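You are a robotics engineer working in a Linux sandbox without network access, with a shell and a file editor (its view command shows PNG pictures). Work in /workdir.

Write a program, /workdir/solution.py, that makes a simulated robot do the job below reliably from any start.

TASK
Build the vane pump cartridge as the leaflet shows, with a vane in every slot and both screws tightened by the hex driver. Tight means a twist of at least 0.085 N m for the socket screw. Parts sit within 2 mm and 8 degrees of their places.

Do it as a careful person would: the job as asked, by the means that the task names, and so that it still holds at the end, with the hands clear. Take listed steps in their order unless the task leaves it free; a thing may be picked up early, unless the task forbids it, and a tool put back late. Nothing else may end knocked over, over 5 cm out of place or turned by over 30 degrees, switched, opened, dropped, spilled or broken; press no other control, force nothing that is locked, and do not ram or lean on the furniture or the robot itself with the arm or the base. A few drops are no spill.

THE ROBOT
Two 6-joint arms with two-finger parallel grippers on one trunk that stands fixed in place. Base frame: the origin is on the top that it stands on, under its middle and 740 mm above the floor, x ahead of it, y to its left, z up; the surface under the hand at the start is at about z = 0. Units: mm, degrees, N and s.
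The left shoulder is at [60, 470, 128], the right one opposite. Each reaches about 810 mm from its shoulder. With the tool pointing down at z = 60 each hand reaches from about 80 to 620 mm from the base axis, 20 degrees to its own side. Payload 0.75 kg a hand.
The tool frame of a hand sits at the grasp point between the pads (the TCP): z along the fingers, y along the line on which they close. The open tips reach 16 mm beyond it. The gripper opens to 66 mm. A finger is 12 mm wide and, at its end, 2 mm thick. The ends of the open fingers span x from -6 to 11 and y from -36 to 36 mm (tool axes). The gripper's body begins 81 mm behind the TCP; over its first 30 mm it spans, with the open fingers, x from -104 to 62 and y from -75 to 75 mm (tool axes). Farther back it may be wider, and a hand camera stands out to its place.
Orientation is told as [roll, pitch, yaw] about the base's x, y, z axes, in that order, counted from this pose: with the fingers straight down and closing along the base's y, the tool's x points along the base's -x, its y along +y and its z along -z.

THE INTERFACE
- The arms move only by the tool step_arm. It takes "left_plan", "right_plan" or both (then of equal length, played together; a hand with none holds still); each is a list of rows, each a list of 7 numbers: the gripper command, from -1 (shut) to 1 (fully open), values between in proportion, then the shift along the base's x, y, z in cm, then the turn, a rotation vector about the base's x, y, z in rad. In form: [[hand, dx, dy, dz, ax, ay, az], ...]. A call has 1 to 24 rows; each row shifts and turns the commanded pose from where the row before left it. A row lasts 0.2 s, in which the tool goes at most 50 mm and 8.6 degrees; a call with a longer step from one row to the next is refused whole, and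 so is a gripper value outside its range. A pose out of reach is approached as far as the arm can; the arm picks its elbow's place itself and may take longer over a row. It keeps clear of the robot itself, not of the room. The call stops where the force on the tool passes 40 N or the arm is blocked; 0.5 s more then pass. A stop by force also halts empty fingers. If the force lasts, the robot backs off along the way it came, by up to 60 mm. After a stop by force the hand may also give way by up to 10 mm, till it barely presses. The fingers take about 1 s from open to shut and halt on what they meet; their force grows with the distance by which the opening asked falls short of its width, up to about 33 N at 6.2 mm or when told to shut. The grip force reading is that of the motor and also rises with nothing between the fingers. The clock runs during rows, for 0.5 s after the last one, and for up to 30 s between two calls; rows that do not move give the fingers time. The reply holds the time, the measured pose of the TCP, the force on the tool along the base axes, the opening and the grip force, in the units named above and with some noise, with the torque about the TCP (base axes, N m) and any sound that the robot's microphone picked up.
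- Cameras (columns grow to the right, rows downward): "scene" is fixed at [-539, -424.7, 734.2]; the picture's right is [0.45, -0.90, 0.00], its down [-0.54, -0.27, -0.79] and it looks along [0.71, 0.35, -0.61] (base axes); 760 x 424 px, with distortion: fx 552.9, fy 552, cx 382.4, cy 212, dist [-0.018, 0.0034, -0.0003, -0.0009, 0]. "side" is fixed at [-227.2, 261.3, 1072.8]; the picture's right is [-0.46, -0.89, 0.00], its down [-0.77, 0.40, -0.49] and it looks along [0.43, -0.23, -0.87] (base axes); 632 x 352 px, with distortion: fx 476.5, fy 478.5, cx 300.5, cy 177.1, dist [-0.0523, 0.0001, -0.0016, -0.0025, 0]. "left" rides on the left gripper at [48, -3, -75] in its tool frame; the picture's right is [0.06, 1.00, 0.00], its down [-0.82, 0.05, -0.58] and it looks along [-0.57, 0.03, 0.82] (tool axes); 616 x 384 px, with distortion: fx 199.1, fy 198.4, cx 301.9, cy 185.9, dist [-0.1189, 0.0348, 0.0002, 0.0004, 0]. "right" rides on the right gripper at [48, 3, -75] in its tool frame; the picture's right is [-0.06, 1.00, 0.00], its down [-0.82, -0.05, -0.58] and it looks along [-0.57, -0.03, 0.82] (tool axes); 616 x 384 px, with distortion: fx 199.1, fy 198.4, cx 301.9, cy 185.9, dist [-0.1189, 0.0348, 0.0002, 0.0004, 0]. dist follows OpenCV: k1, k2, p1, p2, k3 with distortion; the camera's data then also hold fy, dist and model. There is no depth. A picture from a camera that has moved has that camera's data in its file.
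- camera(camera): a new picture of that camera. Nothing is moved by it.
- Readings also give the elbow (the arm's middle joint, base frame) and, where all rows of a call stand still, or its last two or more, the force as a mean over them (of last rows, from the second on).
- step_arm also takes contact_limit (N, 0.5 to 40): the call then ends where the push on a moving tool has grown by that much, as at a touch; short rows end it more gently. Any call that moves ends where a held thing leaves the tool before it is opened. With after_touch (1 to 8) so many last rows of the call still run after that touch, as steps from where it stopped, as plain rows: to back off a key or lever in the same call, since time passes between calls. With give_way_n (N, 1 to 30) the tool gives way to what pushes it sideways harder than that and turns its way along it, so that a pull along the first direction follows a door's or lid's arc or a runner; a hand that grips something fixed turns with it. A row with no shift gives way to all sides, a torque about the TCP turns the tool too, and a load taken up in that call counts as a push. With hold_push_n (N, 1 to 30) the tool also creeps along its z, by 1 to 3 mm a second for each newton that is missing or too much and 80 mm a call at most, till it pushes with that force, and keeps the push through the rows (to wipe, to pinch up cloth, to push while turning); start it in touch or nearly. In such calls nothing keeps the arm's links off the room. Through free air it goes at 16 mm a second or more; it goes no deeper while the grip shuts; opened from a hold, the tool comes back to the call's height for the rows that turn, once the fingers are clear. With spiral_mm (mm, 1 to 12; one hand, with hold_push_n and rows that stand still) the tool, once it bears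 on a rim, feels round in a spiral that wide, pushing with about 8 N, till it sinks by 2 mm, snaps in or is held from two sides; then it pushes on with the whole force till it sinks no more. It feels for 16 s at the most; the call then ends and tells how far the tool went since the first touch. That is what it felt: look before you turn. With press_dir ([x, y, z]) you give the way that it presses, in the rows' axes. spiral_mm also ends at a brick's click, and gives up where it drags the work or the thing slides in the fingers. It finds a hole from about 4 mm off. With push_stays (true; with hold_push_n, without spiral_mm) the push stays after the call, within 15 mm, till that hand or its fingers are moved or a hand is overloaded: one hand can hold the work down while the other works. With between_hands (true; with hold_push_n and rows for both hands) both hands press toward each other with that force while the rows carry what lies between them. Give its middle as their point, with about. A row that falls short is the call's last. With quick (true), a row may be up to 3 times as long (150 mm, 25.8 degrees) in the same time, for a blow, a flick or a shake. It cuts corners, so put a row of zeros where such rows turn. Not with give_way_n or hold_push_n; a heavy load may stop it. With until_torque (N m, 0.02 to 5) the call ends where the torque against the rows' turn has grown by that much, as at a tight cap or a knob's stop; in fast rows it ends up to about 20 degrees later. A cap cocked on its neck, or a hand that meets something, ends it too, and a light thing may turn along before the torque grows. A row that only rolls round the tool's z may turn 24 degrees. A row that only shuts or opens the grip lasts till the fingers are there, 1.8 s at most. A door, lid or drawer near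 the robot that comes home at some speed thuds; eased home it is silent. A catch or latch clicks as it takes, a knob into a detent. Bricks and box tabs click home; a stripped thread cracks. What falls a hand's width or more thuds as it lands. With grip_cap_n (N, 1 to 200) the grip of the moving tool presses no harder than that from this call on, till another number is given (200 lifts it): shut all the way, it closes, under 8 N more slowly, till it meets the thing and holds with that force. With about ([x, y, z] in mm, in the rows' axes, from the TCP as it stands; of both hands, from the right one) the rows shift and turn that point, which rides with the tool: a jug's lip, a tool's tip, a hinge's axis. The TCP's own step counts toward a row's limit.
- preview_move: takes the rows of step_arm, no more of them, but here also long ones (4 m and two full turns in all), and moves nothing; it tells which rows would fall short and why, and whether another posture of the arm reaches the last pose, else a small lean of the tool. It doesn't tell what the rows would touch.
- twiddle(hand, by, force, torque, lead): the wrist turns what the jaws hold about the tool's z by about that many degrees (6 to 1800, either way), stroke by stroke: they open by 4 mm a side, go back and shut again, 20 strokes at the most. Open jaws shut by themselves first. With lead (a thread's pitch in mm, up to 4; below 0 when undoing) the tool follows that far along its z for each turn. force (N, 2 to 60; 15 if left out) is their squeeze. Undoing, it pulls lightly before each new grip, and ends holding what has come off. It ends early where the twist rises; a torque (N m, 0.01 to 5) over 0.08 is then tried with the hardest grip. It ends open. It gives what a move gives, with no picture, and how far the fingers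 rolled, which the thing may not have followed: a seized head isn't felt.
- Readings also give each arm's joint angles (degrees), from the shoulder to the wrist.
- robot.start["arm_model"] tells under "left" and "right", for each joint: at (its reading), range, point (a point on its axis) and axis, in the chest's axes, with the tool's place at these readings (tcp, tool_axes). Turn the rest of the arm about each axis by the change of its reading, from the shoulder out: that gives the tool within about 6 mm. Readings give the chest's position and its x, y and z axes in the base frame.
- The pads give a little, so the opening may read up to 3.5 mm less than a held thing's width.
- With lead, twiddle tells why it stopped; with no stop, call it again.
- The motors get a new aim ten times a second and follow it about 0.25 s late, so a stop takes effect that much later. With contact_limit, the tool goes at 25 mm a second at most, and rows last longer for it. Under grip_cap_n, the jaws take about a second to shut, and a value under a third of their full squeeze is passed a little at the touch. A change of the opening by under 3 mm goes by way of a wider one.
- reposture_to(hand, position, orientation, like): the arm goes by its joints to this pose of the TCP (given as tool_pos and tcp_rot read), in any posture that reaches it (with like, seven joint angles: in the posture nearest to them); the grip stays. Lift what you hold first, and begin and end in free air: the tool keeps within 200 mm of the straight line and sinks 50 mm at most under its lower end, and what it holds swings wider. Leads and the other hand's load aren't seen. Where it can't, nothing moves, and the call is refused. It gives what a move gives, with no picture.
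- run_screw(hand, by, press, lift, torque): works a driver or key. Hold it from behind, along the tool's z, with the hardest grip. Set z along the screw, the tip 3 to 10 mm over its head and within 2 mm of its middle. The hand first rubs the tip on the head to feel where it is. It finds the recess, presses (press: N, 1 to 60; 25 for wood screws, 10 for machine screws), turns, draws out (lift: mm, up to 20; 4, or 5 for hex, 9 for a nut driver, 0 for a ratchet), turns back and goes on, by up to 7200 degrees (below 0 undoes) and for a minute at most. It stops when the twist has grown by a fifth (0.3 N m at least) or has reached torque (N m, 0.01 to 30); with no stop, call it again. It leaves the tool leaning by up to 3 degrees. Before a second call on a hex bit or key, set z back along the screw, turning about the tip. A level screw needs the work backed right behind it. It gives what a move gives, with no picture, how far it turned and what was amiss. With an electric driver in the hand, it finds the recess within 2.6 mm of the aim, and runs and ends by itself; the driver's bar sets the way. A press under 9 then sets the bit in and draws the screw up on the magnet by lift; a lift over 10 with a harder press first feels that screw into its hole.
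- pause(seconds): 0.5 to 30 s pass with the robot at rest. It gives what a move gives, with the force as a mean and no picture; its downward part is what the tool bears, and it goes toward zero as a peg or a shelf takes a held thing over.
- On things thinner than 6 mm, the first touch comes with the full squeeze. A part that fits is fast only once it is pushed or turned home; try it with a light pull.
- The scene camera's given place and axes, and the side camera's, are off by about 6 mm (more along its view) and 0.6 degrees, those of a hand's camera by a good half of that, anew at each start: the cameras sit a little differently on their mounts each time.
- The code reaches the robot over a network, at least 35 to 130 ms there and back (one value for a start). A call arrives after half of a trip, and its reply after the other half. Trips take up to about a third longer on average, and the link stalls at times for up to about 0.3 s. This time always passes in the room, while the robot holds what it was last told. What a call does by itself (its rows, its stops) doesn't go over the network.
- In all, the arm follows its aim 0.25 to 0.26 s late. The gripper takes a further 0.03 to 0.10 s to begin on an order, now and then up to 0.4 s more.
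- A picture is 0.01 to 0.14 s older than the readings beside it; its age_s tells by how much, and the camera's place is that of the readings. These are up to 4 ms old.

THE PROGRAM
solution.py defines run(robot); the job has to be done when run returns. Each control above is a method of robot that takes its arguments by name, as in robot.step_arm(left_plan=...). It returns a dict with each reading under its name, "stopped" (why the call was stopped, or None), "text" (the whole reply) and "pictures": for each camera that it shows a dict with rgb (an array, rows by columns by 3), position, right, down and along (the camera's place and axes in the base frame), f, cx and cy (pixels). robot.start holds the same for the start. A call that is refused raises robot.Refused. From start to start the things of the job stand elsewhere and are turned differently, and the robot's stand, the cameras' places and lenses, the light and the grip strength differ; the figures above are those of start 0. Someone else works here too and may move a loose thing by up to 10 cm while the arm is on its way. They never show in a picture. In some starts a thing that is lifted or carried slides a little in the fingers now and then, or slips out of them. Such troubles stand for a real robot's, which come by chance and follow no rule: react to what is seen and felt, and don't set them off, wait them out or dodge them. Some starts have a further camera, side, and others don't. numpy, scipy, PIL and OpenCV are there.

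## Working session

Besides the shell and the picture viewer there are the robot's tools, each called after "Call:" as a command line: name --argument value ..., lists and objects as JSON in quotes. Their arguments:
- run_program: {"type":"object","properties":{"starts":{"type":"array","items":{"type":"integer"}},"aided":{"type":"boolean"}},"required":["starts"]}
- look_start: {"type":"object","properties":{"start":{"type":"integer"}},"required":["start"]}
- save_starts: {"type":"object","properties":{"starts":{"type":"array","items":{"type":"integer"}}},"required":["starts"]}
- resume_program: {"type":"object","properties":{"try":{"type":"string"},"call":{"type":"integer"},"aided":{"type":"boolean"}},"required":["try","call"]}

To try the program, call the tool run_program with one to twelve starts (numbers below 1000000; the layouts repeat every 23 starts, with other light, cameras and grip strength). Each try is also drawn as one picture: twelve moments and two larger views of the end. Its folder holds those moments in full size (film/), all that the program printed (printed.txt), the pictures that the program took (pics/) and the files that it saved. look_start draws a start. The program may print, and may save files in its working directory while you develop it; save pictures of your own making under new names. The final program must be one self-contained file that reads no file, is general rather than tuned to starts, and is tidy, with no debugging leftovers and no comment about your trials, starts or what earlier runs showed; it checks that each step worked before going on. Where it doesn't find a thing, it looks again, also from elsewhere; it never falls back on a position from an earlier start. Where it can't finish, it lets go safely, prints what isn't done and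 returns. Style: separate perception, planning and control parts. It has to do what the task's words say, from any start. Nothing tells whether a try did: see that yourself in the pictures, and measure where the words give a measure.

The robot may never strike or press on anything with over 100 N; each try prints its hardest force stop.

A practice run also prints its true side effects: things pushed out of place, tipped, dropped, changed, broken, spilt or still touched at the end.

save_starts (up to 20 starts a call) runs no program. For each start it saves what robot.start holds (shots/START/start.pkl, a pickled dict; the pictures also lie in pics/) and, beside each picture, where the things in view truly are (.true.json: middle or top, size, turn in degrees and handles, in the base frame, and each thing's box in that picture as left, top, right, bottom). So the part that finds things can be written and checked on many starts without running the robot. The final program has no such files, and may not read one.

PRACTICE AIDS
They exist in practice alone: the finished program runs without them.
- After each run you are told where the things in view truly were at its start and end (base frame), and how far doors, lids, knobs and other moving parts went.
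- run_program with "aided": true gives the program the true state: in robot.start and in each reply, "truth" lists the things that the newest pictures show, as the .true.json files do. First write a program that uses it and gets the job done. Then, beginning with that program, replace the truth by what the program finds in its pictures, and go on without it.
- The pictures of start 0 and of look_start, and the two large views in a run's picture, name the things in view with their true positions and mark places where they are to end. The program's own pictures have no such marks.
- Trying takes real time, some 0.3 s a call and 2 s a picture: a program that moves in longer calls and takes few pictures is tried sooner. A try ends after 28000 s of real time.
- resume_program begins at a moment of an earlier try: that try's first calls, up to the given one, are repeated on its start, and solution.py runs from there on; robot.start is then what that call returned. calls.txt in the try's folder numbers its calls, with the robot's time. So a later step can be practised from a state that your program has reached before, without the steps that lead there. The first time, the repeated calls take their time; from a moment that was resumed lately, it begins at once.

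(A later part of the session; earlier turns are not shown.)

```bash
cd /workdir && cat src/c_vision.py src/d_belief.py
```

```text
# ============================================================================
# PERCEPTION: PICTURES AND FITS
# ============================================================================

CAMERA_MOUNTS = {
    "left": np.array([[0.0598, -0.8166, -0.5741, 48.40], [0.9982, 0.0488, 0.0346, -2.94],
                      [-0.0003, -0.5751, 0.8181, -75.02], [0, 0, 0, 1]]),
    "right": np.array([[-0.0598, -0.8168, -0.5739, 47.82], [0.9982, -0.0490, -0.0342, 2.82],
                       [-0.0002, -0.5749, 0.8182, -74.29], [0, 0, 0, 1]]),
}
MOUNT_SPREAD = np.array([3.0, 3.0, 4.0, 0.3, 0.3, 0.3])
DIRECTIONS = 8  # edges are sorted into this many directions
EDGE_NOISE = 0.6  # px


def finger_corners(opening, sign):
    """A finger's outline in the tool frame: down its back, across its tip, up its pad."""
    y = opening / 2
    back, rear = np.array([8.19, y + 2.1, TIP_Z]), np.array([-1.45, y - 0.08, TIP_Z])
    corners = [back + 30 * np.array([0.203, 0.418, -1]), back, (8.19, y - 0.02, TIP_Z),
               rear, rear + 30 * np.array([-0.365, 0.10, -1])]
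    return np.array(corners) * (1, sign, 1)


def finger_shape(opening):
    edges = []
    for sign in (-1, 1):
        corners = finger_corners(opening, sign)
        for a, b in (corners[:2], corners[2:4], corners[3:]):
            inset = 2 * (b - a) / norm(b - a)
            edges.append(segment(a + inset, b - inset, step=norm(b - a) / 14))
    return Shape(edges)


class Picture:
    """A picture of a hand's camera, with the camera's pose and the pixels that the hand hides."""

    def __init__(self, data, camera):
        self.data, self.camera = data, camera
        self.rgb = np.asarray(data["rgb"], np.float32)
        self.smooth = cv2.GaussianBlur(self.rgb, (0, 0), 0.6)
        self.free = np.zeros(self.rgb.shape[:2], np.uint8)
        self.free[3:-3, 3:-3] = 1

    def project(self, points):
        local = carried(inv(self.camera), points)
        depth = np.maximum(local[..., 2], 1.0)
        x, y = np.clip(local[..., 0] / depth, -3, 3), np.clip(local[..., 1] / depth, -3, 3)
        k1, k2, p1, p2, k3 = self.data.get("dist", np.zeros(5))
        r2 = x * x + y * y
        gain = 1 + r2 * (k1 + r2 * (k2 + r2 * k3))
        u = x * gain + 2 * p1 * x * y + p2 * (r2 + 2 * x * x)
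        v = y * gain + 2 * p2 * x * y + p1 * (r2 + 2 * y * y)
        return np.stack([self.data["f"] * u + self.data["cx"],
                         self.data.get("fy", self.data["f"]) * v + self.data["cy"]], -1)

    def index(self, pixels):
        rows, columns = self.free.shape
        return (np.clip(pixels[..., 1] + 0.5, 0, rows - 1).astype(int),
                np.clip(pixels[..., 0] + 0.5, 0, columns - 1).astype(int))

    def shows(self, points):
        return self.free[self.index(self.project(points))] > 0

    def colours(self, points):
        return self.smooth[self.index(self.project(points))]

    def hide(self, outline):
        outline = np.round(outline).astype(np.int32)
        cv2.fillPoly(self.free, [outline], 0)
        cv2.polylines(self.free, [outline], True, 0, 5)

    def hide_fingers(self, tool, opening):
        rows, columns = self.free.shape
        for sign, border in ((-1, 0), (1, columns)):
            pixels = self.project(carried(tool, finger_corners(opening, sign)))
            pad = pixels[4] + 8 * (pixels[4] - pixels[3])
            self.hide(np.vstack([(border, pixels[0, 1] - 8), pixels, pad, (border, 2 * rows)]))
        self.free[int(0.86 * rows):] = 0

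    def hide_solid(self, points):
        self.hide(cv2.convexHull(self.project(points).astype(np.float32))[:, 0])

    @cached_property
    def edge_distance(self):
        """For each direction, how far each pixel lies from an edge that runs that way."""
        tone = cv2.GaussianBlur(16 * np.sqrt(self.rgb + 8), (0, 0), 0.9)
        dx, dy = cv2.Sobel(tone, -1, 1, 0), cv2.Sobel(tone, -1, 0, 1)
        channel = np.hypot(dx, dy).argmax(2)[..., None]
        dx, dy = (np.take_along_axis(d, channel, 2)[..., 0] for d in (dx, dy))
        floor = max(10.0, 2.0 * float(np.median(np.hypot(dx, dy))))
        on_edge = cv2.Canny(np.int16(dx), np.int16(dy), floor, 2 * floor, L2gradient=True) > 0
        running = np.arctan2(dx, -dy) * DIRECTIONS / np.pi
        return np.array([cv2.distanceTransform(
            np.uint8(~(on_edge & (abs(wrapped(running - k, DIRECTIONS)) < 1))), cv2.DIST_L2, 3)
            for k in range(DIRECTIONS)])

    def samples(self, shape, pose):
        """The shape's visible samples, as points and tangents in the outer frame."""
        samples = shape.seen_from((inv(pose) @ self.camera)[:3, 3])
        return carried(pose, samples[:, :3]), samples[:, 3:] @ pose[:3, :3].T

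    def trace(self, points, tangents):
        pixels = self.project(points)
        along = self.project(points + 0.1 * tangents) - pixels
        return pixels, along / (norm(along, axis=-1, keepdims=True) + 1e-9)

    def match(self, shape, pose, shifts, slack, most=160):
        """How well the shape's edges lie on the picture's (0 to 1), for each shift of the pose."""
        points, tangents = self.samples(shape, pose)
        chosen = np.linspace(0, len(points) - 1, min(most, len(points))).astype(int)
        points, (_, along) = points[chosen], self.trace(points[chosen], tangents[chosen])
        running = np.round(np.arctan2(along[:, 1], along[:, 0]) * DIRECTIONS / np.pi).astype(int)
        where = self.index(self.project(np.float32(points + np.reshape(shifts, (-1, 1, 3)))))
        near = np.maximum(0, 1 - self.edge_distance[(running % DIRECTIONS, *where)] / slack)
        free = self.free[where]
        return (near * free).sum(1) / (free.sum(1) + 0.15 * len(points) + 1e-9)

    def nearest_edges(self, pixels, along, reach):
        """For each sample, the way across it to the best edge within reach, and if there is one."""
        across = np.c_[-along[:, 1], along[:, 0]]
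        ways = np.arange(-reach - 1, reach + 1.01, 0.25)
        profile = 0
        for aside in (-1, 0, 1):
            line = np.float32((pixels + aside * along)[:, None] + ways[:, None] * across[:, None])
            profile = profile + cv2.remap(self.smooth, line, None, cv2.INTER_CUBIC) / 3
        slope, ways = norm(profile[:, 4:] - profile[:, :-4], axis=2), ways[3:-3]
        before, middle, after = slope[:, :-2], slope[:, 1:-1], slope[:, 2:]
        peak = (middle > before) & (middle >= after) & (middle > 2.5 + 0.025 * profile[:, 3:-3].mean(2))
        merit = peak * np.sqrt(middle) * np.exp(-(ways / reach) ** 2)
        best = np.arange(len(pixels)), merit.argmax(1)
        bend = np.minimum((before - 2 * middle + after)[best], -1e-6)
        return ways[best[1]] + 0.125 * np.clip((before - after)[best] / bend, -1, 1), peak.any(1)


@dataclass
class Fit:
    """A fitted pose. step and weight are the picture's own estimate and its information."""
    pose: np.ndarray
    step: np.ndarray
    weight: np.ndarray
    hits: int = 0
    shown: int = 0

    @property
    def share(self):
        return self.hits / (self.shown + 5)


def refine(picture, shape, prior, covariance, start, reaches=(6, 4, 3, 2, 1.5, 1.5)):
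    """Draws the shape's edges onto the picture's, within what the prior allows."""
    fit = Fit(start, np.zeros(6), np.zeros((6, 6)))
    firmness = inv(covariance)
    for reach in reaches:
        points, tangents = picture.samples(shape, fit.pose)
        shown = picture.shows(points)
        if shown.sum() < 6:
            return Fit(start, np.zeros(6), np.zeros((6, 6)))
        points = points[shown]
        pixels, along = picture.trace(points, tangents[shown])
        way, found = picture.nearest_edges(pixels, along, reach)
        by_shift = ((picture.project(points + 0.1 * np.eye(3)[:, None]) - pixels)
                    * np.c_[-along[:, 1], along[:, 0]]).sum(2).T / 0.1
        slopes = np.c_[by_shift, np.radians(np.cross(points - fit.pose[:3, 3], by_shift))]
        to_prior, step = step_between(fit.pose, prior), np.zeros(6)
        for _ in range(4):
            trust = found / (1 + ((way - slopes @ step) / (0.4 * reach)) ** 2) ** 2
            weighted = slopes.T * trust / (EDGE_NOISE * reach / 1.5) ** 2
            weight = weighted @ slopes
            step = np.linalg.solve(weight + firmness, weighted @ way + firmness @ to_prior)
        hits = found & (abs(way - slopes @ step) < 0.7)
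        weight += 1e-4 * np.eye(6)
        own_step = np.linalg.solve(weight, weighted @ (way - slopes @ step))
        fit = Fit(nudged(fit.pose, step), own_step, weight, int(hits.sum()), len(points))
    return fit


def symmetric_range(half, step):
    count = int(half / step)
    return step * np.arange(-count, count + 1)


def locate(picture, shape, prior, covariance, size):
    """The best fit of a standing shape within about three deviations of the prior."""
    spread = 3 * np.sqrt(np.diag(covariance))
    pitch = 3 * norm(prior[:3, 3] - picture.camera[:3, 3]) / picture.data["f"]
    shifts = np.array(list(itertools.product(
        symmetric_range(min(spread[0], 36), pitch), symmetric_range(min(spread[1], 36), pitch), [0])))
    guesses = []
    for turn in symmetric_range(min(spread[5], 90), np.degrees(1.5 * pitch / size)):
        scores = picture.match(shape, prior @ upright(yaw=turn), shifts, slack=5)
        guesses += [(scores[i], *shifts[i, :2], turn) for i in np.argsort(-scores)[:4]]
    starts = []
    for _, *guess in sorted(guesses, reverse=True):
        apart = (norm(np.subtract(guess, other) * (1, 1, np.radians(size))) for other in starts)
        if len(starts) < 5 and all(distance > 2.5 * pitch for distance in apart):
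            starts.append(guess)
    fits = [refine(picture, shape, prior, covariance, upright(x, y) @ prior @ upright(yaw=turn))
            for x, y, turn in starts]
    fits.append(refine(picture, shape, prior, covariance, prior, (3, 2, 1.5, 1.5)))
    return max(fits, key=lambda fit: fit.hits / (fit.shown + 40))


def best_turn(picture, shape, pose, half_range):
    """The turn about its own axis at which a shape fits best, and that fit."""
    turns = symmetric_range(half_range, 1.5)
    scores = [picture.match(shape, pose @ upright(yaw=turn), (0, 0, 0), slack=2.5)[0] for turn in turns]
    start = pose @ upright(yaw=turns[np.argmax(scores)])
    fit = refine(picture, shape, start, np.diag([0.2, 0.2, 0.2, 0.1, 0.1, 3]) ** 2, start, (2, 1.5, 1.5))
    return yaw_of(inv(pose) @ fit.pose), fit


def fit_mount(side, shots):
    """Where the camera truly sits on the hand, from pictures of the fingers at known openings."""
    nominal = CAMERA_MOUNTS[side]
    lens = frame(nominal[:3, 3])
    prior, covariance = lens, np.diag(MOUNT_SPREAD ** 2)
    for data, opening in shots:
        picture, shape = Picture(data, nominal), finger_shape(opening).at(inv(lens))
        spread = 3.2 * np.sqrt(np.diag(covariance))
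        shifts = np.array(list(itertools.product(*(symmetric_range(s, 0.8) for s in spread[:3]))))
        best = shifts[np.argsort(-picture.match(shape, prior, shifts, slack=3))[:40:8]]
        fit = max((refine(picture, shape, prior, covariance, frame(shift) @ prior, (3, 2, 1.5, 1, 1))
                   for shift in best), key=lambda fit: fit.hits)
        if fit.share < 0.6:
            return None
        prior, covariance = fit.pose, inv(inv(covariance) + fit.weight)
    return lens @ inv(prior) @ nominal


# ============================================================================
# PERCEPTION: WHERE THINGS LIE BY AN ARM'S READINGS
# ============================================================================

JOINT_ERROR = np.array([0.6, 0.7, 0.9, 1.5, 2.0, 2.5])  # lasting offsets of the joints' readings
JOINT_WANDER = np.array([0.08, 0.2, 0.25, 0.25, 0.3, 0.3])  # offsets that change with the posture
POSTURE_SCALE = np.array([40.0, 20.0, 30.0, 25.0, 30.0, 120.0])
TOOL_ERROR = np.array([1.0, 1.0, 1.0, 0.6, 0.6, 0.6])
JOINT_PLAY = np.array([0.04, 0.06, 0.08, 0.22, 0.22, 0.15])  # offsets that change with each long move
LOAD_ERROR = np.array([0.02, 0.3, 0.4, 0.3, 0.4, 0.05])  # further offsets under a heavy part
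SIGHTING_NOISE = np.array([0.12, 0.12, 0.25, 0.2, 0.2, 0.12])


@dataclass(eq=False)
class Place:
    """A thing's rough pose on the bench; doubt is the variance of its x, y and yaw so far."""
    pose: np.ndarray
    doubt: np.ndarray

    def loosen(self, shift, turn):
        self.doubt = self.doubt + np.square([shift, shift, turn])


class Sighting:
    """An arm in some posture, with some load, and the place that it looks at."""

    def __init__(self, side, tool, load, visit, place):
        self.side, self.load, self.visit = side, load, visit
        self.place, self.doubt = place, place.doubt
        self.angles = joint_angles(side, tool)
        self.by_joint = joint_jacobian(side, tool, place.pose[:3, 3])
        self.by_tool = TOOL_ERROR * np.c_[np.vstack([tool[:3, :3], np.zeros((3, 3))]),
                                          by_turns(tool[:3, 3], tool[:3, :3].T, place.pose[:3, 3])]

    def covariance(self, other):
        result = np.zeros((6, 6))
        if self.side == other.side:
            alike = np.exp(-0.5 * np.sum(((self.angles - other.angles) / POSTURE_SCALE) ** 2))
            same_load = self.load is not None and self.load == other.load
            variance = (JOINT_ERROR ** 2 + alike * JOINT_WANDER ** 2 + same_load * LOAD_ERROR ** 2
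                        + (self.visit == other.visit) * JOINT_PLAY ** 2)
            result += (self.by_joint * variance) @ other.by_joint.T + self.by_tool @ other.by_tool.T
        if self.place is other.place:
            x, y, yaw = np.minimum(self.doubt, other.doubt)
            result += np.diag([x, y, 0.1, 0.02, 0.02, yaw])
        return result


class Belief:
    """A Gaussian process over all sightings: the arms' errors and the things' places together."""

    def __init__(self):
        self.sightings = []
        self.factor = np.zeros((0, 0))  # Cholesky factor of the sightings' covariance
        self.whitened = np.zeros(0)

    def _condition(self, sighting):
        links = np.zeros((0, 6))
        if self.sightings:
            cross = np.vstack([old.covariance(sighting) for old in self.sightings])
            links = solve_triangular(self.factor, cross, lower=True, check_finite=False)
        return links, links.T @ self.whitened, sighting.covariance(sighting) - links.T @ links

    def expect(self, sighting):
        """The thing's pose as that arm reads it in that posture, and the covariance of it."""
        _, mean, covariance = self._condition(sighting)
        return nudged(sighting.place.pose, mean), covariance + np.diag(SIGHTING_NOISE ** 2)

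    def learn(self, sighting, fit):
        links, mean, covariance = self._condition(sighting)
        surprise = step_between(sighting.place.pose, fit.pose) + fit.step - mean
        corner = np.linalg.cholesky(covariance + np.diag(SIGHTING_NOISE ** 2) + inv(fit.weight))
        self.factor = np.block([[self.factor, np.zeros_like(links)], [links.T, corner]])
        self.whitened = np.r_[self.whitened, solve_triangular(corner, surprise, lower=True)]
        self.sightings.append(sighting)
```

```bash
cd /workdir && cat src/e_plan.py src/f_control.py
```

```text
# ============================================================================
# PLANNING
# Obstacles are upright cylinders (x, y, radius, foot, top).
# ============================================================================

def box_points(xs, ys, zs, step):
    axes = [np.linspace(low, high, 2 + int((high - low) / step)) for low, high in (xs, ys, zs)]
    points = np.array(list(itertools.product(*axes)))
    return points[((points == points[0]) | (points == points[-1])).any(1)]


def cylinder_points(radius, foot, top):
    return np.vstack([np.c_[polar(radius, np.arange(0, 360, 20)), np.full(18, z)] for z in (foot, top)])


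HAND_BODY = np.vstack([box_points((-34, 34), (-75, 75), (-115, -81), 18),
                       box_points((-104, -34), (-25, 25), (-150, -100), 18),
                       box_points((36, 64), (-16, 16), (-100, -66), 18),
                       box_points((-40, 40), (-40, 40), (-240, -130), 30)])
STAND = np.array([(0, 0, 52, 0, 45), (0, 0, 42, 45, 95)]
                 + [(-0.4 * (z - 70), 0, 26, z, z + 30) for z in range(95, 520, 30)]
                 + [(*shoulder[:2], *size) for shoulder in SHOULDERS.values()
                    for size in ((105, 0, 12), (64, 0, 165))])


def hand_points(opening):
    fingers = [(x, sign * (opening / 2 + out), TIP_Z - up)
               for up in (0, 6, 12, 20, 30, 42, 56, 70, 84) for sign in (-1, 1)
               for x in (-1.5 - 0.3 * up, TIP_X, 8.2 + 0.2 * up) for out in (0, 2 + 0.45 * up)]
    return np.vstack([HAND_BODY, fingers])


def clearance(points, obstacles):
    """The least distance between any of the points and any of the obstacles."""
    x, y, radius, foot, top = np.transpose(obstacles)[:, :, None]
    beside = np.hypot(points[:, 0] - x, points[:, 1] - y) - radius
    return float(np.maximum(beside, np.maximum(points[:, 2] - top, foot - points[:, 2])).min())


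def stretch(side, tool):
    """The distance from shoulder to wrist, as a share of the longest possible."""
    return norm(wrist_of(tool) - SHOULDERS[side]) / (UPPER_ARM + FOREARM)


def joint_room(side, tool):
    angles = joint_angles(side, tool)
    return float(np.minimum(angles - JOINT_LOW, JOINT_HIGH - angles).min())


def swing(side, start, end):
    """The turn about the vertical between two tool poses, the way that the wrist can roll."""
    change = joint_angles(side, end) - joint_angles(side, start)
    by_joints = change[0] - change[5]
    return by_joints + wrapped(bearing(end[:, 1]) - bearing(start[:, 1]) - by_joints)


def glide(side, start, end, stride, turn_stride=7.5):
    """Even steps from one tool pose to the other, without the first."""
    yaw = swing(side, start, end)
    step = step_between(start, nudged(end, np.r_[0, 0, 0, 0, 0, -yaw]))
    count = int(max(norm(step[:3]) / stride, (abs(yaw) + norm(step[3:])) / turn_stride)) + 1
    return [nudged(nudged(start, step * share), np.r_[0, 0, 0, 0, 0, yaw * share])
            for share in np.arange(1, count + 1) / count]


class Planner:
    """Judges poses and finds ways among the obstacles.

    Beyond the span of the parts along x, room is left for a leaflet that leans away.
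    """

    def __init__(self, obstacles, span):
        self.obstacles = np.vstack([STAND, np.reshape(obstacles, (-1, 5))])
        self.span = span

    def room(self, tool, body):
        points = carried(tool, body)
        lean = 0.45 * points[:, 2] + 1000 * (points[:, 2] > 285)
        to_ends = np.minimum(points[:, 0] - self.span[0], self.span[1] - points[:, 0]) + lean
        return min(clearance(points, self.obstacles), float(to_ends.min()))

    def cost(self, side, tool, body):
        """How awkward it is to work at a pose and to rise from it; 100 or more is not to be tried."""
        above = raised(tool, 45)
        if stretch(side, above) > 0.985 or min(joint_room(side, tool), joint_room(side, above)) < 8:
            return 1000.0
        room = min(self.room(tool, body), self.room(above, body))
        body_room = min(self.room(tool, HAND_BODY), self.room(above, HAND_BODY))
        return (100 * (room < 1) + max(0.0, 8 - room) + 0.04 * max(0.0, 32 - body_room) ** 2
                + 200 * max(0.0, stretch(side, tool) - 0.88))

    def way(self, side, start, end, body):
        """Poses to pass: up, across (round an obstacle if need be), and down at the end."""
        low = max(start[2, 3], end[2, 3])
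        across = np.r_[polar(1, bearing(end[:, 3] - start[:, 3]) + 90), 0]
        options = sorted(itertools.product((0, 15, 30, 45, 60, 90, 120, 160), (0, 60, -60, 130, -130)),
                         key=lambda option: option[0] + 0.3 * abs(option[1]))
        best_room, best = -np.inf, None
        for rise, detour in options:
            first, last = (raised(pose, low + rise - pose[2, 3]) for pose in (start, end))
            straight = [first] + glide(side, first, last, 25)
            middle = [frame(detour * across) @ straight[len(straight) // 2]] if detour else []
            corners = [self._in_reach(side, pose) for pose in (first, *middle, last)]
            passed = [pose for a, b in zip(corners, corners[1:]) for pose in glide(side, a, b, 25, 15)]
            room = min(self.room(pose, body) for pose in corners[:1] + passed)
            if room > best_room + 2:
                best_room, best = room, corners + [end]
            if room >= 20:
                break
        return best

    @staticmethod
    def _in_reach(side, tool):
        inward = polar(3, bearing(SHOULDERS[side] - tool[:3, 3]))
        while stretch(side, tool) > 0.985:
            tool = upright(*inward) @ tool
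        return tool


# ============================================================================
# CONTROL
# ============================================================================

FULL_OPENING = 66.0


def joint_lag(side, tool, heading):
    """By how much the joints trail their command, under gravity and by friction."""
    reach = norm((wrist_of(tool) - SHOULDERS[side])[:2]) / 100
    by_gravity = np.array([0, -0.3, -0.18, 0, 0.2, 0]) * (reach - 3)
    return by_gravity + heading * np.array([0, 0.18 * reach, 0.46, 0, 0.28, 0])


class Link:
    """The robot and its newest readings."""

    def __init__(self, robot):
        self.robot, self.readings = robot, dict(robot.start)

    def call(self, control, **arguments):
        reply = getattr(self.robot, control)(**arguments)
        self.readings.update(reply)
        return reply


class Arm:
    """One arm. aim is the commanded pose, tool the pose that the readings give."""

    def __init__(self, link, side):
        self.link, self.side = link, side
        self.aim, self.asked_opening = self.tool, FULL_OPENING
        self.sent, self.heading = self.aim, np.zeros(6)
        self.mount = CAMERA_MOUNTS[side]
        self.visit = 0  # counts the long moves
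        self.held = None

    def reading(self, name):
        return self.link.readings[f"{self.side}_{name}"]

    @property
    def tool(self):
        turn = Rotation.from_euler("xyz", self.reading("tcp_rot"), degrees=True)
        return frame(self.reading("tool_pos"), turn.as_rotvec(degrees=True)) @ DOWN

    @property
    def opening(self):
        return float(self.reading("grip_width"))

    def shoot(self):
        return self.link.call("camera", camera=self.side)["pictures"][self.side]

    def _advance(self, aim):
        """The step of the command that leads the tool to the next aim, the joints' lag included."""
        change = joint_angles(self.side, aim) - joint_angles(self.side, self.aim)
        if norm(change) < 1e-6:
            return np.zeros(6)
        self.heading = np.clip(self.heading + change / 0.25, -1, 1)
        lead = joint_jacobian(self.side, aim, aim[:3, 3]) @ joint_lag(self.side, aim, self.heading)
        step = step_between(self.sent, nudged(aim, lead))
        step *= min(1, 49 / (norm(step[:3]) + 1e-9), 8.5 / (norm(step[3:]) + 1e-9))
        self.aim, self.sent = aim, nudged(self.sent, step)
        return step

    def play(self, aims, **options):
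        """Plays one row for each aim; tells whether all of them ran."""
        for first in range(0, len(aims), 24):
            rows = []
            for aim in aims[first:first + 24]:
                step = self._advance(aim)
                grip = 2 * self.asked_opening / FULL_OPENING - 1
                rows.append(np.r_[grip, step[:3] / 10, np.radians(step[3:])].tolist())
            reply = self.link.call("step_arm", **{f"{self.side}_plan": rows}, **options)
            if reply["stopped"] or any("out of reach" in key for key in reply):
                self.aim = self.sent = self.tool
                return False
        return True

    def grip(self, opening):
        self.asked_opening = min(opening, FULL_OPENING)
        self.play([self.aim])

    def follow(self, corners):
        """Moves through the corners, slowing at each."""
        aims = [self.aim]
        for corner in corners:
            if norm(step_between(aims[-1], corner)) > 0.5:
                aims += glide(self.side, aims[-1], corner, 30) + [corner]
        self.visit += 1
        return self.play(aims[1:])

    def rise(self, height, stride=10, **options):
        """Shifts the aim straight up, or down."""
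        return self.play(glide(self.side, self.aim, raised(self.aim, height), stride), **options)

    def settle(self, goal, slack=0.5, tries=7):
        """Brings the reading to the goal; tells whether it got there.

        Friction makes small corrections stick, so each one is a fresh descent from above.
        """
        for attempt in range(tries + 1):
            miss = step_between(self.tool, goal)
            allowed = slack * (1 + 0.12 * attempt)
            if norm(miss[:2]) < allowed and abs(miss[2]) < 1 + allowed and norm(miss[3:]) < 0.5 + allowed:
                return True
            if attempt < tries:
                gain = 1.0 if attempt == 0 else np.where(abs(miss) > 1.5, 0.9, 0.6)
                aim = nudged(self.aim, gain * miss)
                self.play(glide(self.side, self.aim, raised(aim, 20), 30)
                          + [raised(aim, height) for height in (12, 6, 0, 0)])
        return False
```

```bash
cd /workdir && cat src/g_job.py src/z_dev.py
```

```text
# ============================================================================
# THE JOB
# ============================================================================
SIZES = {"port plate": 42, "cam ring": 42, "top plate": 42, "rotor": 24, "vane block": 90, "screw block": 105}
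BODIES = {"pin": cylinder_points(4, 0, 40), "vane": cylinder_points(5.5, 0, 20), "screw": cylinder_points(5, 0, 42),
          "rotor": cylinder_points(24, 0, 20), "cam ring": cylinder_points(42.7, 0, 20), "port plate": cylinder_points(42.7, 0, 14),
          "top plate": np.vstack([cylinder_points(42.7, 0, 10),cylinder_points(18, 10, 23)]), "hex driver": cylinder_points(3, 0, 62)}


def grip_pose(tip_height, yaw, x=0.0):
    return upright(x, 0, tip_height, yaw) @ DOWN @ frame((-TIP_X, 0, -TIP_Z))


@dataclass
class Held:
    name: str
    pose: np.ndarray
    width: float


class Job:
    def __init__(self, robot):
        self.link = Link(robot)
        self.arms = {side: Arm(self.link, side) for side in SHOULDERS}
        self.belief = Belief()
        self.places = {}
        self.stock = {"pin": list(PIN_SOCKETS), "screw": list(SCREW_SOCKETS), "vane": list(VANE_SOCKETS), "hex driver": [DRIVER_SOCKET]}
        self.built = []
        self.spin = 0.0

    def has(self, name):
        return [pose for n, pose in self.built if n == name]

    def shape(self, name):
        shape = SHAPES[name]
        if name == "port plate":
            base = upright(z=PORT_HEIGHT)
            if self.has("top plate"):
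                return (TOP_FACE + disc_wall(10)).at(upright(z=RING_TOP)) + Shape([arc(42, z, facing=1) for z in (0, 14)])
            if self.has("cam ring"):
                shape = (RING_FACE + disc_wall(20, 41.9)).at(base)
            foot = RING_TOP if self.has("cam ring") else PORT_HEIGHT
            for pose in self.has("pin"):
                shape += Shape([arc(3.07, 44, pose[:2, 3])], posts=[(*pose[:2, 3], 4, foot, 43)])
            if self.has("rotor"):
                shape += ROTOR_BORE.at(base)
        for kind in {"vane block": ["vane"], "screw block": ["pin", "screw", "hex driver"]}.get(name, []):
            for pose in self.stock[kind]:
                shape += SHAPES[kind].at(pose)
        return shape

    def planner(self, skip=None):
        obstacles = []
        for name, place in self.places.items():
            if name == "screw block":
                local = [(x, 0, 24, 0, 18) for x in range(-85, 86, 34)] + [(85, 0, 9, 0, 34)]
                local += [(*p[:2, 3], 5, 0, 46) for p in self.stock["pin"] + self.stock["screw"]]
                if name == skip: local = []
                local += [(*p[:2, 3], 13, 0, 138) for p in self.stock["hex driver"]]
            elif name == skip:
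                local = [(*p[:2, 3], 4, 0, 44) for p in self.has("pin")] if name == "port plate" and not self.has("top plate") else []
            elif name == "vane block":
                local = [(*p[:2, 3], 18, 0, 24) for p in VANE_SOCKETS]
            else:
                local = [(0, 0, SIZES[name], 0, (57 if self.has("top plate") else 44) if name == "port plate" else 23)]
            obstacles += Shape(drums=local).at(place.pose).drums
        xs = [p.pose[0, 3] for p in self.places.values()] + [o[0] for o in obstacles]
        return Planner(obstacles, (min(xs + [0]) - 60, max(xs + [260]) + 60))

    def sighting(self, arm, name, tool):
        load = arm.held.name if arm.held and arm.held.name in SIZES else None
        return Sighting(arm.side, tool, load, arm.visit, self.places[name])

    def goal(self, arm, name, local):
        tool = self.places[name].pose @ local
        for _ in range(2):
            tool = self.belief.expect(self.sighting(arm, name, tool))[0] @ local
        return tool

    def body(self, arm):
        points = hand_points(arm.asked_opening if not arm.held else arm.opening)
        return np.vstack([points, carried(arm.held.pose, BODIES[arm.held.name])]) if arm.held else points

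    def travel(self, arm, goal):
        way = self.planner().way(arm.side, arm.tool, goal, self.body(arm))
        arm.follow([raised(p, 7 if arm.held and arm.held.name in SIZES else 0) for p in way])
        print('  travel', step_between(goal, arm.tool))

    def picture(self, arm):
        picture = Picture(arm.shoot(), arm.tool @ arm.mount)
        picture.hide_fingers(arm.tool, arm.opening)
        if arm.held:
            if arm.held.name in SIZES:
                f = locate(picture, SHAPES[arm.held.name], arm.tool @ arm.held.pose, np.diag([1.5, 1.5, 1.5, 1.5, 1.5, 2.5]) ** 2, SIZES[arm.held.name])
                print("  held", f.hits, f.shown, step_between(arm.held.pose, inv(arm.tool) @ f.pose))
                if f.share > .6: arm.held.pose = inv(arm.tool) @ f.pose
            pose = arm.tool @ arm.held.pose
            before = picture.free.copy()
            picture.hide_solid(carried(pose, BODIES[arm.held.name]))
            if arm.held.name == "cam ring":
                for z in (0, 20):
                    before &= cv2.fillPoly(np.zeros_like(before), [np.int32(picture.project(carried(pose, arc(24, z, oval=1.5)[:, :3])) + .5)], 1)
                picture.free |= before
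        return picture

    def look(self, arm, name):
        picture = self.picture(arm)
        sighting = self.sighting(arm, name, arm.tool)
        prior, covariance = self.belief.expect(sighting)
        fit = locate(picture, self.shape(name), prior, 2 * covariance, SIZES[name])
        items = [(self.shape(name), fit.pose)]
        if fit.share > 0.45:
            self.belief.learn(sighting, fit)
        print("  look", name, fit.hits, fit.shown, step_between(prior, fit.pose), np.sqrt(np.diag(covariance)))
        if name == "port plate" and self.has("rotor") and not self.has("top plate"):
            turn, f2 = best_turn(picture, ROTOR_SLOTS, fit.pose @ upright(z=PORT_HEIGHT, yaw=self.spin), 16)
            if f2.share > .55: self.spin += turn
            items.append((ROTOR_SLOTS, f2.pose))
            print("  spin", round(self.spin, 1), f2.hits, f2.shown)
        note(picture, items, arm)
        return fit

    def aim_at(self, arm, name, local):
        self.places[name].loosen(0.7, 0.7)
        for _ in range(3):
            arm.settle(self.goal(arm, name, local), 2.0, 3)
            self.look(arm, name)
            miss = step_between(arm.tool, self.goal(arm, name, local))
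            if norm(miss[:3]) < 6 and norm(miss[3:]) < 3:
                break

    def choose(self, arm, name, locals_, opening, extra=None):
        planner, body = self.planner(name), hand_points(opening)
        tools = [self.places[name].pose @ local for local in locals_]
        costs = [planner.cost(arm.side, tool, body) + 0.01 * abs(swing(arm.side, arm.tool, tool))
                 + 0.005 * abs(joint_angles(arm.side, tool)[5]) for tool in tools]
        costs = np.array(costs) + (0 if extra is None else extra)
        print(" choose", name, np.round(costs).astype(int).tolist())
        return int(np.argmin(costs))

    def pick(self, arm, kind, source, socket, grips, opening, depth, out, extra=None):
        print("PICK", kind)
        local = socket @ grips[self.choose(arm, source, [socket @ g for g in grips], opening, extra)]
        arm.asked_opening = max(opening, 50)
        self.travel(arm, self.goal(arm, source, raised(local, depth + 14)))
        self.aim_at(arm, source, raised(local, depth + 10))
        arm.asked_opening = opening
        arm.settle(self.goal(arm, source, raised(local, depth + 4)), 1.0, 3)
        goal = self.goal(arm, source, local)
        arm.settle(goal, 0.6)
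        before = arm.tool
        arm.grip(0)
        pose = inv(arm.tool) @ goal @ inv(local) @ socket
        print("  gripped", arm.opening, arm.reading("grip_force"), "moved", step_between(before, arm.tool), "held", step_between(inv(local) @ socket, pose))
        step = step_between(inv(local) @ socket, pose) * (1, 0, 1, 0, 1, 0)
        arm.held = Held(kind, nudged(inv(local) @ socket, step), arm.opening)
        arm.rise(out + 18, 6)
        print("  lifted", arm.opening, arm.tool[:3, 3] - before[:3, 3])
        if kind == source:
            del self.places[source]

    def insert(self, arm, seats, engage, depth, opening, extra=None, aside=0, target="port plate"):
        kind = arm.held.name
        print("INSERT", kind)
        seat = seats[self.choose(arm, target, [raised(s, engage - depth) @ inv(arm.held.pose) for s in seats], opening, extra)]
        def local(height): return raised(seat, engage + height) @ inv(arm.held.pose)
        if aside:
            self.travel(arm, self.goal(arm, target, local(24) @ frame((-aside, 0, 0))))
            self.aim_at(arm, target, local(20) @ frame((-aside, 0, 0)))
            arm.settle(self.goal(arm, target, local(16)), 2.0, 3)
        else:
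            self.travel(arm, self.goal(arm, target, local(16)))
        self.aim_at(arm, target, local(10))
        for attempt in range(4):
            goal = self.goal(arm, target, local(3))
            arm.settle(goal, 0.45)
            print("  above", step_between(goal, arm.tool), arm.reading("contact_force"))
            pushed = 0
            for _ in range(10):
                sunk = goal[2, 3] - 3 - arm.tool[2, 3]
                if sunk > depth - 1.5 or pushed - sunk - 3 > 8:
                    break
                stride = min(depth - sunk, 6 if sunk < 3 else 10)
                arm.rise(-stride, 3); pushed += stride
                print("   down", round(pushed,1), step_between(goal, arm.tool), arm.reading("contact_force"), arm.opening)
            if sunk > 3:
                break
            self.look(arm, target)
            arm.rise(pushed + 15)
            self.aim_at(arm, target, local(10))
        else:
            raise Trouble("no insertion")
        note(self.picture(arm), [], arm)
        arm.grip(opening)
        arm.held = None
        self.built.append((kind, seat))
        arm.rise(45)
        arm.grip(66)
        self.places[target].loosen(1.5, 2)
        self.look(arm, target)

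    def near(self, name):
        return min(self.arms.values(), key=lambda arm: norm(SHOULDERS[arm.side] - self.places[name].pose[:3, 3]))

    def park(self, arm):
        goal = upright(250, 0.93 * SHOULDERS[arm.side][1], 220) @ DOWN
        if norm(goal[:3, 3] - arm.tool[:3, 3]) > 40:
            arm.follow([raised(arm.tool, 220 - arm.tool[2, 3]) if stretch(arm.side, raised(arm.tool, 220 - arm.tool[2, 3])) < .97 else Planner._in_reach(arm.side, raised(arm.tool, 220 - arm.tool[2, 3])), goal])

    def use(self, name):
        arm = self.near(name)
        for other in self.arms.values():
            if other is not arm:
                self.park(other)
        return arm

    def calibrate(self):
        for arm in self.arms.values():
            self.park(arm)
            shots = [(self.link.robot.start["pictures"][arm.side], arm.opening)]
            arm.grip(20)
            shots.append((arm.shoot(), arm.opening))
            arm.mount = fit_mount(arm.side, shots)
            print(arm.side, step_between(CAMERA_MOUNTS[arm.side], arm.mount))

    def pin(self, i):
        arm = self.use("screw block")
        self.pick(arm, "pin", "screw block", self.stock["pin"][0], [grip_pose(26, a) for a in range(0, 360, 30)], 22, 14, 14)
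        self.stock["pin"].pop(0)
        yaws = np.arange(0, 360, 20)
        seats = [upright(*PIN_HOLES[i], 4, a) for a in yaws]
        extra = np.array([norm(carried(s @ inv(arm.held.pose), (40, 0, 0))[:2]) / 25 for s in seats])
        self.insert(arm, seats, 10, 10, 22, extra)

    def rotor(self):
        arm = self.use("rotor")
        self.pick(arm, "rotor", "rotor", np.eye(4), [grip_pose(8, a + 18) for a in SLOT_ANGLES], 62, 12, 0)
        self.insert(arm, [upright(0, 0, 14, a) for a in SLOT_ANGLES], 18, 18, 58, aside=40)

    def ring(self):
        arm = self.use("cam ring")
        self.pick(arm, "cam ring", "cam ring", np.eye(4), [upright(yaw=a) @ grip_pose(5, b, 34.5) for a in (0, 180) for b in (90, 270)], 30, 15, 0)
        self.insert(arm, [upright(0, 0, 14, a) for a in (0, 180)], 30, 13, 24, aside=60)

    def vane(self, i):
        arm = self.use("vane block")
        self.pick(arm, "vane", "vane block", self.stock["vane"][0], [grip_pose(12, a) for a in (0, 180)], 16, 8, 6)
        self.stock["vane"].pop(0)
        seats = [upright(yaw=self.spin + SLOT_ANGLES[i]) @ upright(19, 0, 14, a) for a in (0, 180)]
        extra = np.array([norm(carried(s @ inv(arm.held.pose), (40, 0, 0))[:2]) / 25 for s in seats])
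        self.insert(arm, seats, 20, 10, 12, extra)

    def top(self):
        arm = self.use("top plate")
        self.pick(arm, "top plate", "top plate", np.eye(4), [grip_pose(13, a) for a in range(0, 360, 30)], 52, 10, 0)
        self.insert(arm, [upright(0, 0, 34, a) for a in (0, 180)], 10, 10, 50, aside=60)

    def screw(self, i):
        arm = self.use("screw block")
        self.pick(arm, "screw", "screw block", self.stock["screw"][0], [grip_pose(33, a) for a in range(0, 360, 15)], 24, 9, 14)
        self.stock["screw"].pop(0)
        seats = [upright(*SCREW_HOLES[i], 14, a) for a in range(0, 360, 20)]
        extra = np.array([norm(carried(s @ inv(arm.held.pose), (40, 0, 0))[:2]) / 25 for s in seats])
        self.insert(arm, seats, 30, 29, 18, extra)

    def steps(self):
        return ([(self.calibrate,), (self.pin, 0), (self.pin, 1), (self.rotor,), (self.ring,)] + [(self.vane, i) for i in range(10)]
                + [(self.top,), (self.screw, 0), (self.screw, 1)])


import pickle, base64, traceback, zlib, time
np.set_printoptions(suppress=True, precision=2, linewidth=200)
LOG = []; NOTES = []
class Rec:
    def __init__(s, r): s.r = r; s.start = r.start; s.Refused = r.Refused; s.n = 0
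    def __getattr__(s, name):
        def f(**k):
            r = getattr(s.r, name)(**k); s.n += 1
            LOG.append((s.n, name, k, r))
            bad = [r.get('stopped')] + [v for a, v in r.items() if 'out of reach' in a]
            if any(bad): print('   !!', s.n, name, bad)
            return r
        return f
def note(picture, items, arm):
    NOTES.append(dict(n=REC.n, side=arm.side, camera=picture.camera, free=np.packbits(picture.free), tool=arm.tool, opening=arm.opening,
        held=arm.held and dict(vars(arm.held)), items=[(vars(s), p) for s, p in items]))
class PK(pickle.Pickler):
    def persistent_id(s, o):
        if isinstance(o, Rec): return 'robot'
        if isinstance(o, type) and globals().get(o.__name__) is o: return o.__name__
class UP(pickle.Unpickler):
    def persistent_load(s, i): return REC if i == 'robot' else globals()[i]
def dumps(o):
    import io; b = io.BytesIO(); PK(b).dump(o); return b.getvalue()
def run(robot):
    global REC
    import io
    REC = Rec(robot); first = 0
    if STATE:
        job, first, REC.n = UP(io.BytesIO(zlib.decompress(base64.b64decode(STATE)))).load()
    else:
        job = Job(REC)
        for n, (x, y, a) in LAYOUT.items(): job.places[n] = Place(upright(x, y, 0, a), np.array([3., 3, 3]) ** 2)
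    try:
        for i, (f, *a) in enumerate(job.steps()):
            if i < first: continue
            if i >= LAST: break
            print('== step', i, f.__name__, a, 'call', REC.n, 't', job.link.readings['t'])
            f(*a)
            for k in ('pictures', 'truth', 'text'): job.link.readings.pop(k, None)
            open('state%02d.bin' % (i + 1), 'wb').write(zlib.compress(dumps((job, i + 1, REC.n))))
        print('== end call', REC.n, 't', job.link.readings['t'])
        EXTRA(job)
    except Exception: print(traceback.format_exc())
    pickle.dump((LOG, NOTES), open('log.pkl', 'wb'))
def EXTRA(job): pass
```

```bash
cd /workdir && cat dev/x2.py dev/off.py dev/show.py dev/lay.py; python3 dev/lay.py
```

```text
DRV=Shape([arc(2.7,0,facing=1),arc(2.7,0,span=(20,380),facing=1),arc(9,62,facing=1),arc(9,134)],posts=[(0,0,2.7,0,62),(0,0,11.6,74,126)])
def measure(job,arm):
    p=Picture(arm.shoot(),arm.tool@arm.mount);p.hide_fingers(arm.tool,arm.opening+3)
    pr=arm.tool@arm.held.pose@upright(z=108);S=DRV.at(upright(z=-108));R=arm.tool[:3,:3];B=np.kron(np.eye(2),R)
    cov=B@np.diag([1,.5,6,.5,3,.1])**2@B.T
    f=max((refine(p,S,pr,cov,raised(pr,z)) for z in range(-12,13,2)),key=lambda f:f.hits)
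    new=inv(arm.tool)@f.pose@upright(z=-108);print('  held',f.hits,f.shown,new[:3,3]);arm.held.pose=new
    p.hide_solid(carried(arm.tool@new,cylinder_points(3,0,62)));p.hide_solid(carried(arm.tool@new,cylinder_points(12,66,134)))
    sg=job.sighting(arm,'port plate',arm.tool);prior,c=job.belief.expect(sg);g=locate(p,job.shape('port plate'),prior,2*c,42);job.belief.learn(sg,g)
    print('  look',g.hits,g.shown,step_between(prior,g.pose));note(p,[(S,f.pose),(job.shape('port plate'),g.pose)],arm)
def roll(arm,angle,sink=0,rate=20,**k):
    n=int(np.ceil(abs(angle)/rate));axis=arm.sent[:3,2];s=np.r_[axis*sink/n,axis*angle/n]
    r=arm.link.call('step_arm',**{arm.side+'_plan':[np.r_[-1,s[:3]/10,np.radians(s[3:])].tolist()]*n},**k)
    arm.sent=nudged(arm.sent,s*n);arm.aim=arm.aim@frame((0,0,sink),(0,0,angle));return r
def EXTRA(job):
    arm=job.use("screw block")
    arm.sent=arm.sent@DOWN@frame(turn=(.4,-.7,0))@DOWN;arm.aim=arm.aim@DOWN@frame(turn=(.4,-.7,0))@DOWN
    job.pick(arm,"hex driver","screw block",DRIVER_SOCKET,[grip_pose(92,a)@frame((TIP_X,0,0)) for a in range(0,360,60)],44,42,30)
    job.stock["hex driver"].pop()
    arm.rise(20)
    i=1
    seats=[upright(*SCREW_HOLES[i],55,a) for a in range(0,360,20)]
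    k=np.argmin([abs(joint_angles(arm.side,job.places["port plate"].pose@s@inv(arm.held.pose))[5]+80) for s in seats]);seat=seats[k]
    def goal(h): return job.goal(arm,"port plate",raised(seat,h)@inv(arm.held.pose))
    job.travel(arm,goal(30))
    top=0
    def show(tag,r={}):
        x={k:v for k,v in r.items() if not k.startswith(('left','right','chest','truth','text','t','pictures')) and v}
        r=job.link.readings
        print('  ',tag,step_between(G@arm.held.pose,arm.tool@arm.held.pose)[:3],'roll',r['right_joint angles'][6],'lag %.1f'%(joint_angles(arm.side,arm.sent)[5]-r['right_joint angles'][6]),r['right_contact_force'][2],r['right_ft_torque'][2],x)
    for stroke in range(10):
        arm.settle(goal(24),3,2);arm.visit+=1;job.places['port plate'].loosen(.5,.5);measure(job,arm)
        G=goal(0)
        arm.settle(raised(G,top+3),.45);show('above');start=arm.aim
        arm.rise(-10,3);show('down')
        for n in range(4):
            show(n,roll(arm,60,rate=10 if n==0 else 20))
        if stroke%3==0: note(job.picture(arm),[],arm)
        print([(t['centre'],t['yaw']) for t in job.link.readings['truth'] if t['name'] in('socket screw','port plate')])
        roll(arm,-3)
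        arm.rise(24,6);show('up')
        roll(arm,-237)
        top-=.4
import glob,pickle,time,sys
for f in sorted(glob.glob('/workdir/src/[a-y]_*.py')): exec(compile(open(f).read(),f,'exec'))
np.set_printoptions(suppress=True,precision=2,linewidth=200)
def toolof(rd,h):
    M=np.eye(4);M[:3,:3]=Rotation.from_euler('xyz',rd[h+'_tcp_rot'],degrees=True).as_matrix();M[:3,3]=rd[h+'_tool_pos'];return M@DOWN
def draw(pic,items,box=None,sc=2,size=(240,170),label=''):
    if box is None:
        c=pic.project(carried(items[0][1],(0,0,15))) ;x=int(np.clip(c[0]-size[0]/2,0,616-size[0]));y=int(np.clip(c[1]-size[1]/2,0,384-size[1]));box=(x,y,x+size[0],y+size[1])
    im=np.uint8(255*(pic.rgb/255)**.75)[box[1]:box[3],box[0]:box[2],::-1];im=cv2.resize(np.ascontiguousarray(im),None,fx=sc,fy=sc,interpolation=cv2.INTER_CUBIC)
    for (shape,pose),col in zip(items,((0,0,255),(0,255,0),(255,0,255))*9):
        P,_=pic.samples(shape,pose)
        for (u,v),s in zip(pic.project(P),pic.shows(P)): cv2.circle(im,(int((u-box[0]+.5)*sc),int((v-box[1]+.5)*sc)),0 if sc<3 else 1,col if s else (255,255,0),-1)
    cv2.putText(im,label,(3,14),0,.45,(0,255,255),1)
    return im
def grid(ims,cols,out='/workdir/v/a.png'):
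    ims=list(ims);H=max(i.shape[0] for i in ims);W=max(i.shape[1] for i in ims)
    ims=[np.pad(i,((0,H-i.shape[0]),(0,W-i.shape[1]),(0,0))) for i in ims]
    while len(ims)%cols: ims.append(ims[0]*0)
    cv2.imwrite(out,np.vstack([np.hstack(ims[i:i+cols]) for i in range(0,len(ims),cols)]))
exec(open('/workdir/dev/off.py').read())
def load(run):
    LOG,NOTES=pickle.load(open(glob.glob(f'/workdir/runs/{run}*/log.pkl')[0],'rb'));R={e[0]:e for e in LOG}
    for n in NOTES:
        p=Picture(R[n['n']][3]['pictures'][n['side']],n['camera']);p.free=np.unpackbits(n['free']).reshape(p.free.shape);n['pic']=p
        n['items']=[(Shape(**s),q) for s,q in n['items']];n['truth']=R[n['n']][3].get('truth')
    return LOG,NOTES
if __name__=='__main__':
    o=dict(a.split('=') for a in sys.argv[2:]);LOG,N=load(sys.argv[1])
    lo,hi=map(int,o.get('r','0,99999').split(','));N=[n for n in N if lo<=n['n']<=hi]
    if 'n' in o: N=[n for n in N if str(n['n']) in o['n'].split(',')]
    box=tuple(map(int,o.get('box','185,20,425,220').split(',')))
    grid([draw(n['pic'],n['items'] if 'raw' not in o else [],box,float(o.get('sc',1.5)),label=str(n['n'])) for n in N[:int(o.get('max',16))]],int(o.get('cols',4)))
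import json,glob,numpy as np
def lay(s):
    L={}
    for f in glob.glob(f'/workdir/shots/{s}/pics/*.true.json'):
        for t in json.load(open(f))['things']: L[(t['name'],tuple(t['centre']))]=t
    return list(L.values())
if __name__=='__main__':
  for s in range(23):
    L=lay(s);o=[]
    for n in('port plate','cam ring','slotted rotor','top plate','vane','locating pin'):
        A=[t for t in L if t['name']==n]
        if not A: o.append(n[:4]+' -');continue
        c=np.mean([t['centre'] for t in A],0);o.append('%s %4d %4d %4d'%(n.split()[-1][:3] if n[0] in 'csl' else n[:3],c[0],c[1],A[0]['yaw']))
        if n[0]=='p': o[-1]+=' L%d R%d'%(np.hypot(c[0]-60,c[1]-470),np.hypot(c[0]-60,c[1]+470))
    print('%2d'%s,' | '.join(o))
  print({t['name'] for s in range(23) for t in lay(s)})
 0 por  130   37 -100 L438 R511 | rin  246  -66  -98 | rot   79  187   -2 | top  181  172 -164 | van   64 -163  -35 | pin  214 -198  -87
 1 por  176   24 -167 L460 R507 | rin  224 -116   35 | rot  250 -302  -20 | top   -3 -184  131 | van  178  236  150 | pin   27  169   93
 2 por  257  170  148 L358 R669 | rin  252   19 -116 | rot   25  221 -138 | top  179  336 -100 | van   76 -253    9 | pin  278 -149 -119
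 3 por  153   18 -175 L461 R496 | rin  210 -319 -101 | rot  126 -149   80 | top   64 -310   56 | van  176  265 -168 | pin  -14  149   66
 4 por  116   28  -19 L445 R501 | rin  270  189 -176 | rot  120  275  -79 | top   -5  235  -87 | van   50 -214   23 | pin  189 -104  -83
 5 por  210 -118  -84 L606 R382 | rin   12  118  -31 | rot  202   -2 -125 | top  207  102   72 | van   63 -226    4 | pin  254 -244 -109
 6 por  215  -20  -52 L513 R475 | rin   35  131   38 | rot  179  178  -90 | top  153  327  -25 | van   88 -212   11 | pin  196 -191  -64
 7 por  139   10  -98 L466 R486 | rin  -13  269  130 | rot  188  347 -176 | top  126  154 -109 | van   97 -209   20 | pin  273 -100 -105
 8 por  177  -11 -153 L495 R473 | rin   85  239  137 | rot   18  103 -123 | top  323  213 -174 | van   64 -180   -2 | pin  212 -225 -106
 9 por  188   38 -110 L450 R523 | rin   67  154  100 | rot   53  299  133 | top  251  213 -175 | van   88 -145    3 | pin  233  -92  -79
10 por  115   34    6 L439 R506 | rin  108  177 -120 | rot   54  319  -17 | top  248  144  164 | van   98 -180   24 | pin  227  -86  -86
11 por  231  -75  120 L571 R430 | rin   49 -142  -86 | rot  310 -232 -106 | top  132 -279  -62 | van  246  203 -167 | pin   89  103  124
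12 por   15  136   75 L337 R607 | rin  215 -227 -101 | rot  151   66  110 | top  144  -39  -10 | van  268  207  171 | pin  142  167   92
13 por  174  -95  -46 L576 R391 | rin  105   97  -90 | rot  259  214 -108 | top  265  103   -2 | van   39 -195   -5 | pin  155 -269  -70
14 por  161   99    1 L384 R577 | rin  104  216    9 | rot  -19  158  110 | top  287  322 -118 | van   72 -236  -27 | pin  215  -17  -64
15 por  228   53   -8 L449 R549 | rin   63  316  146 | rot  118  -26  123 | top  114  187 -175 | van   35 -187   -5 | pin  160 -291  -73
16 por  128   36 -112 L439 R510 | rin    3  134  113 | rot  -89  301  -72 | top    8  315  177 | van   24 -168   -3 | pin  145 -118  -57
17 por  196   -6  -15 L495 R483 | rin   -4  121   86 | rot   66  276 -112 | top  245  208  -38 | van   35 -189  -19 | pin  212 -179  -64
18 por  174   -6   18 L489 R477 | rin  180 -177  118 | rot  222 -354  -95 | top  -44 -315  141 | van  243  201  161 | pin   28  113   94
19 por  217   78  -50 L422 R570 | rin   28  160  -62 | rot   76  312   35 | top  239  241   -7 | van   79 -210   28 | pin  227  -81  -70
20 por  129   44  119 L431 R518 | rin  138  247  177 | rot  125  343  119 | top  249    8    8 | van   21 -236   -8 | pin  195 -116 -105
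21 por  130  -80  -82 L554 R396 | rin  118   64  -78 | rot   69  167 -122 | top  288  297  -21 | van   96 -313   25 | pin  227 -211  -67
22 por  147  -79   -6 L555 R400 | rin  215 -390  -68 | rot  -33 -112   91 | top  176 -210 -100 | van  238  154  147 | pin   19  130   68
{'cam ring', 'leaflet', 'port plate', 'lid', 'vane block', 'locating pin', 'vane', 'screw block', 'oil can', 'top plate', 'socket screw', 'hex driver', 'slotted rotor', 'penetrating oil can'}
```

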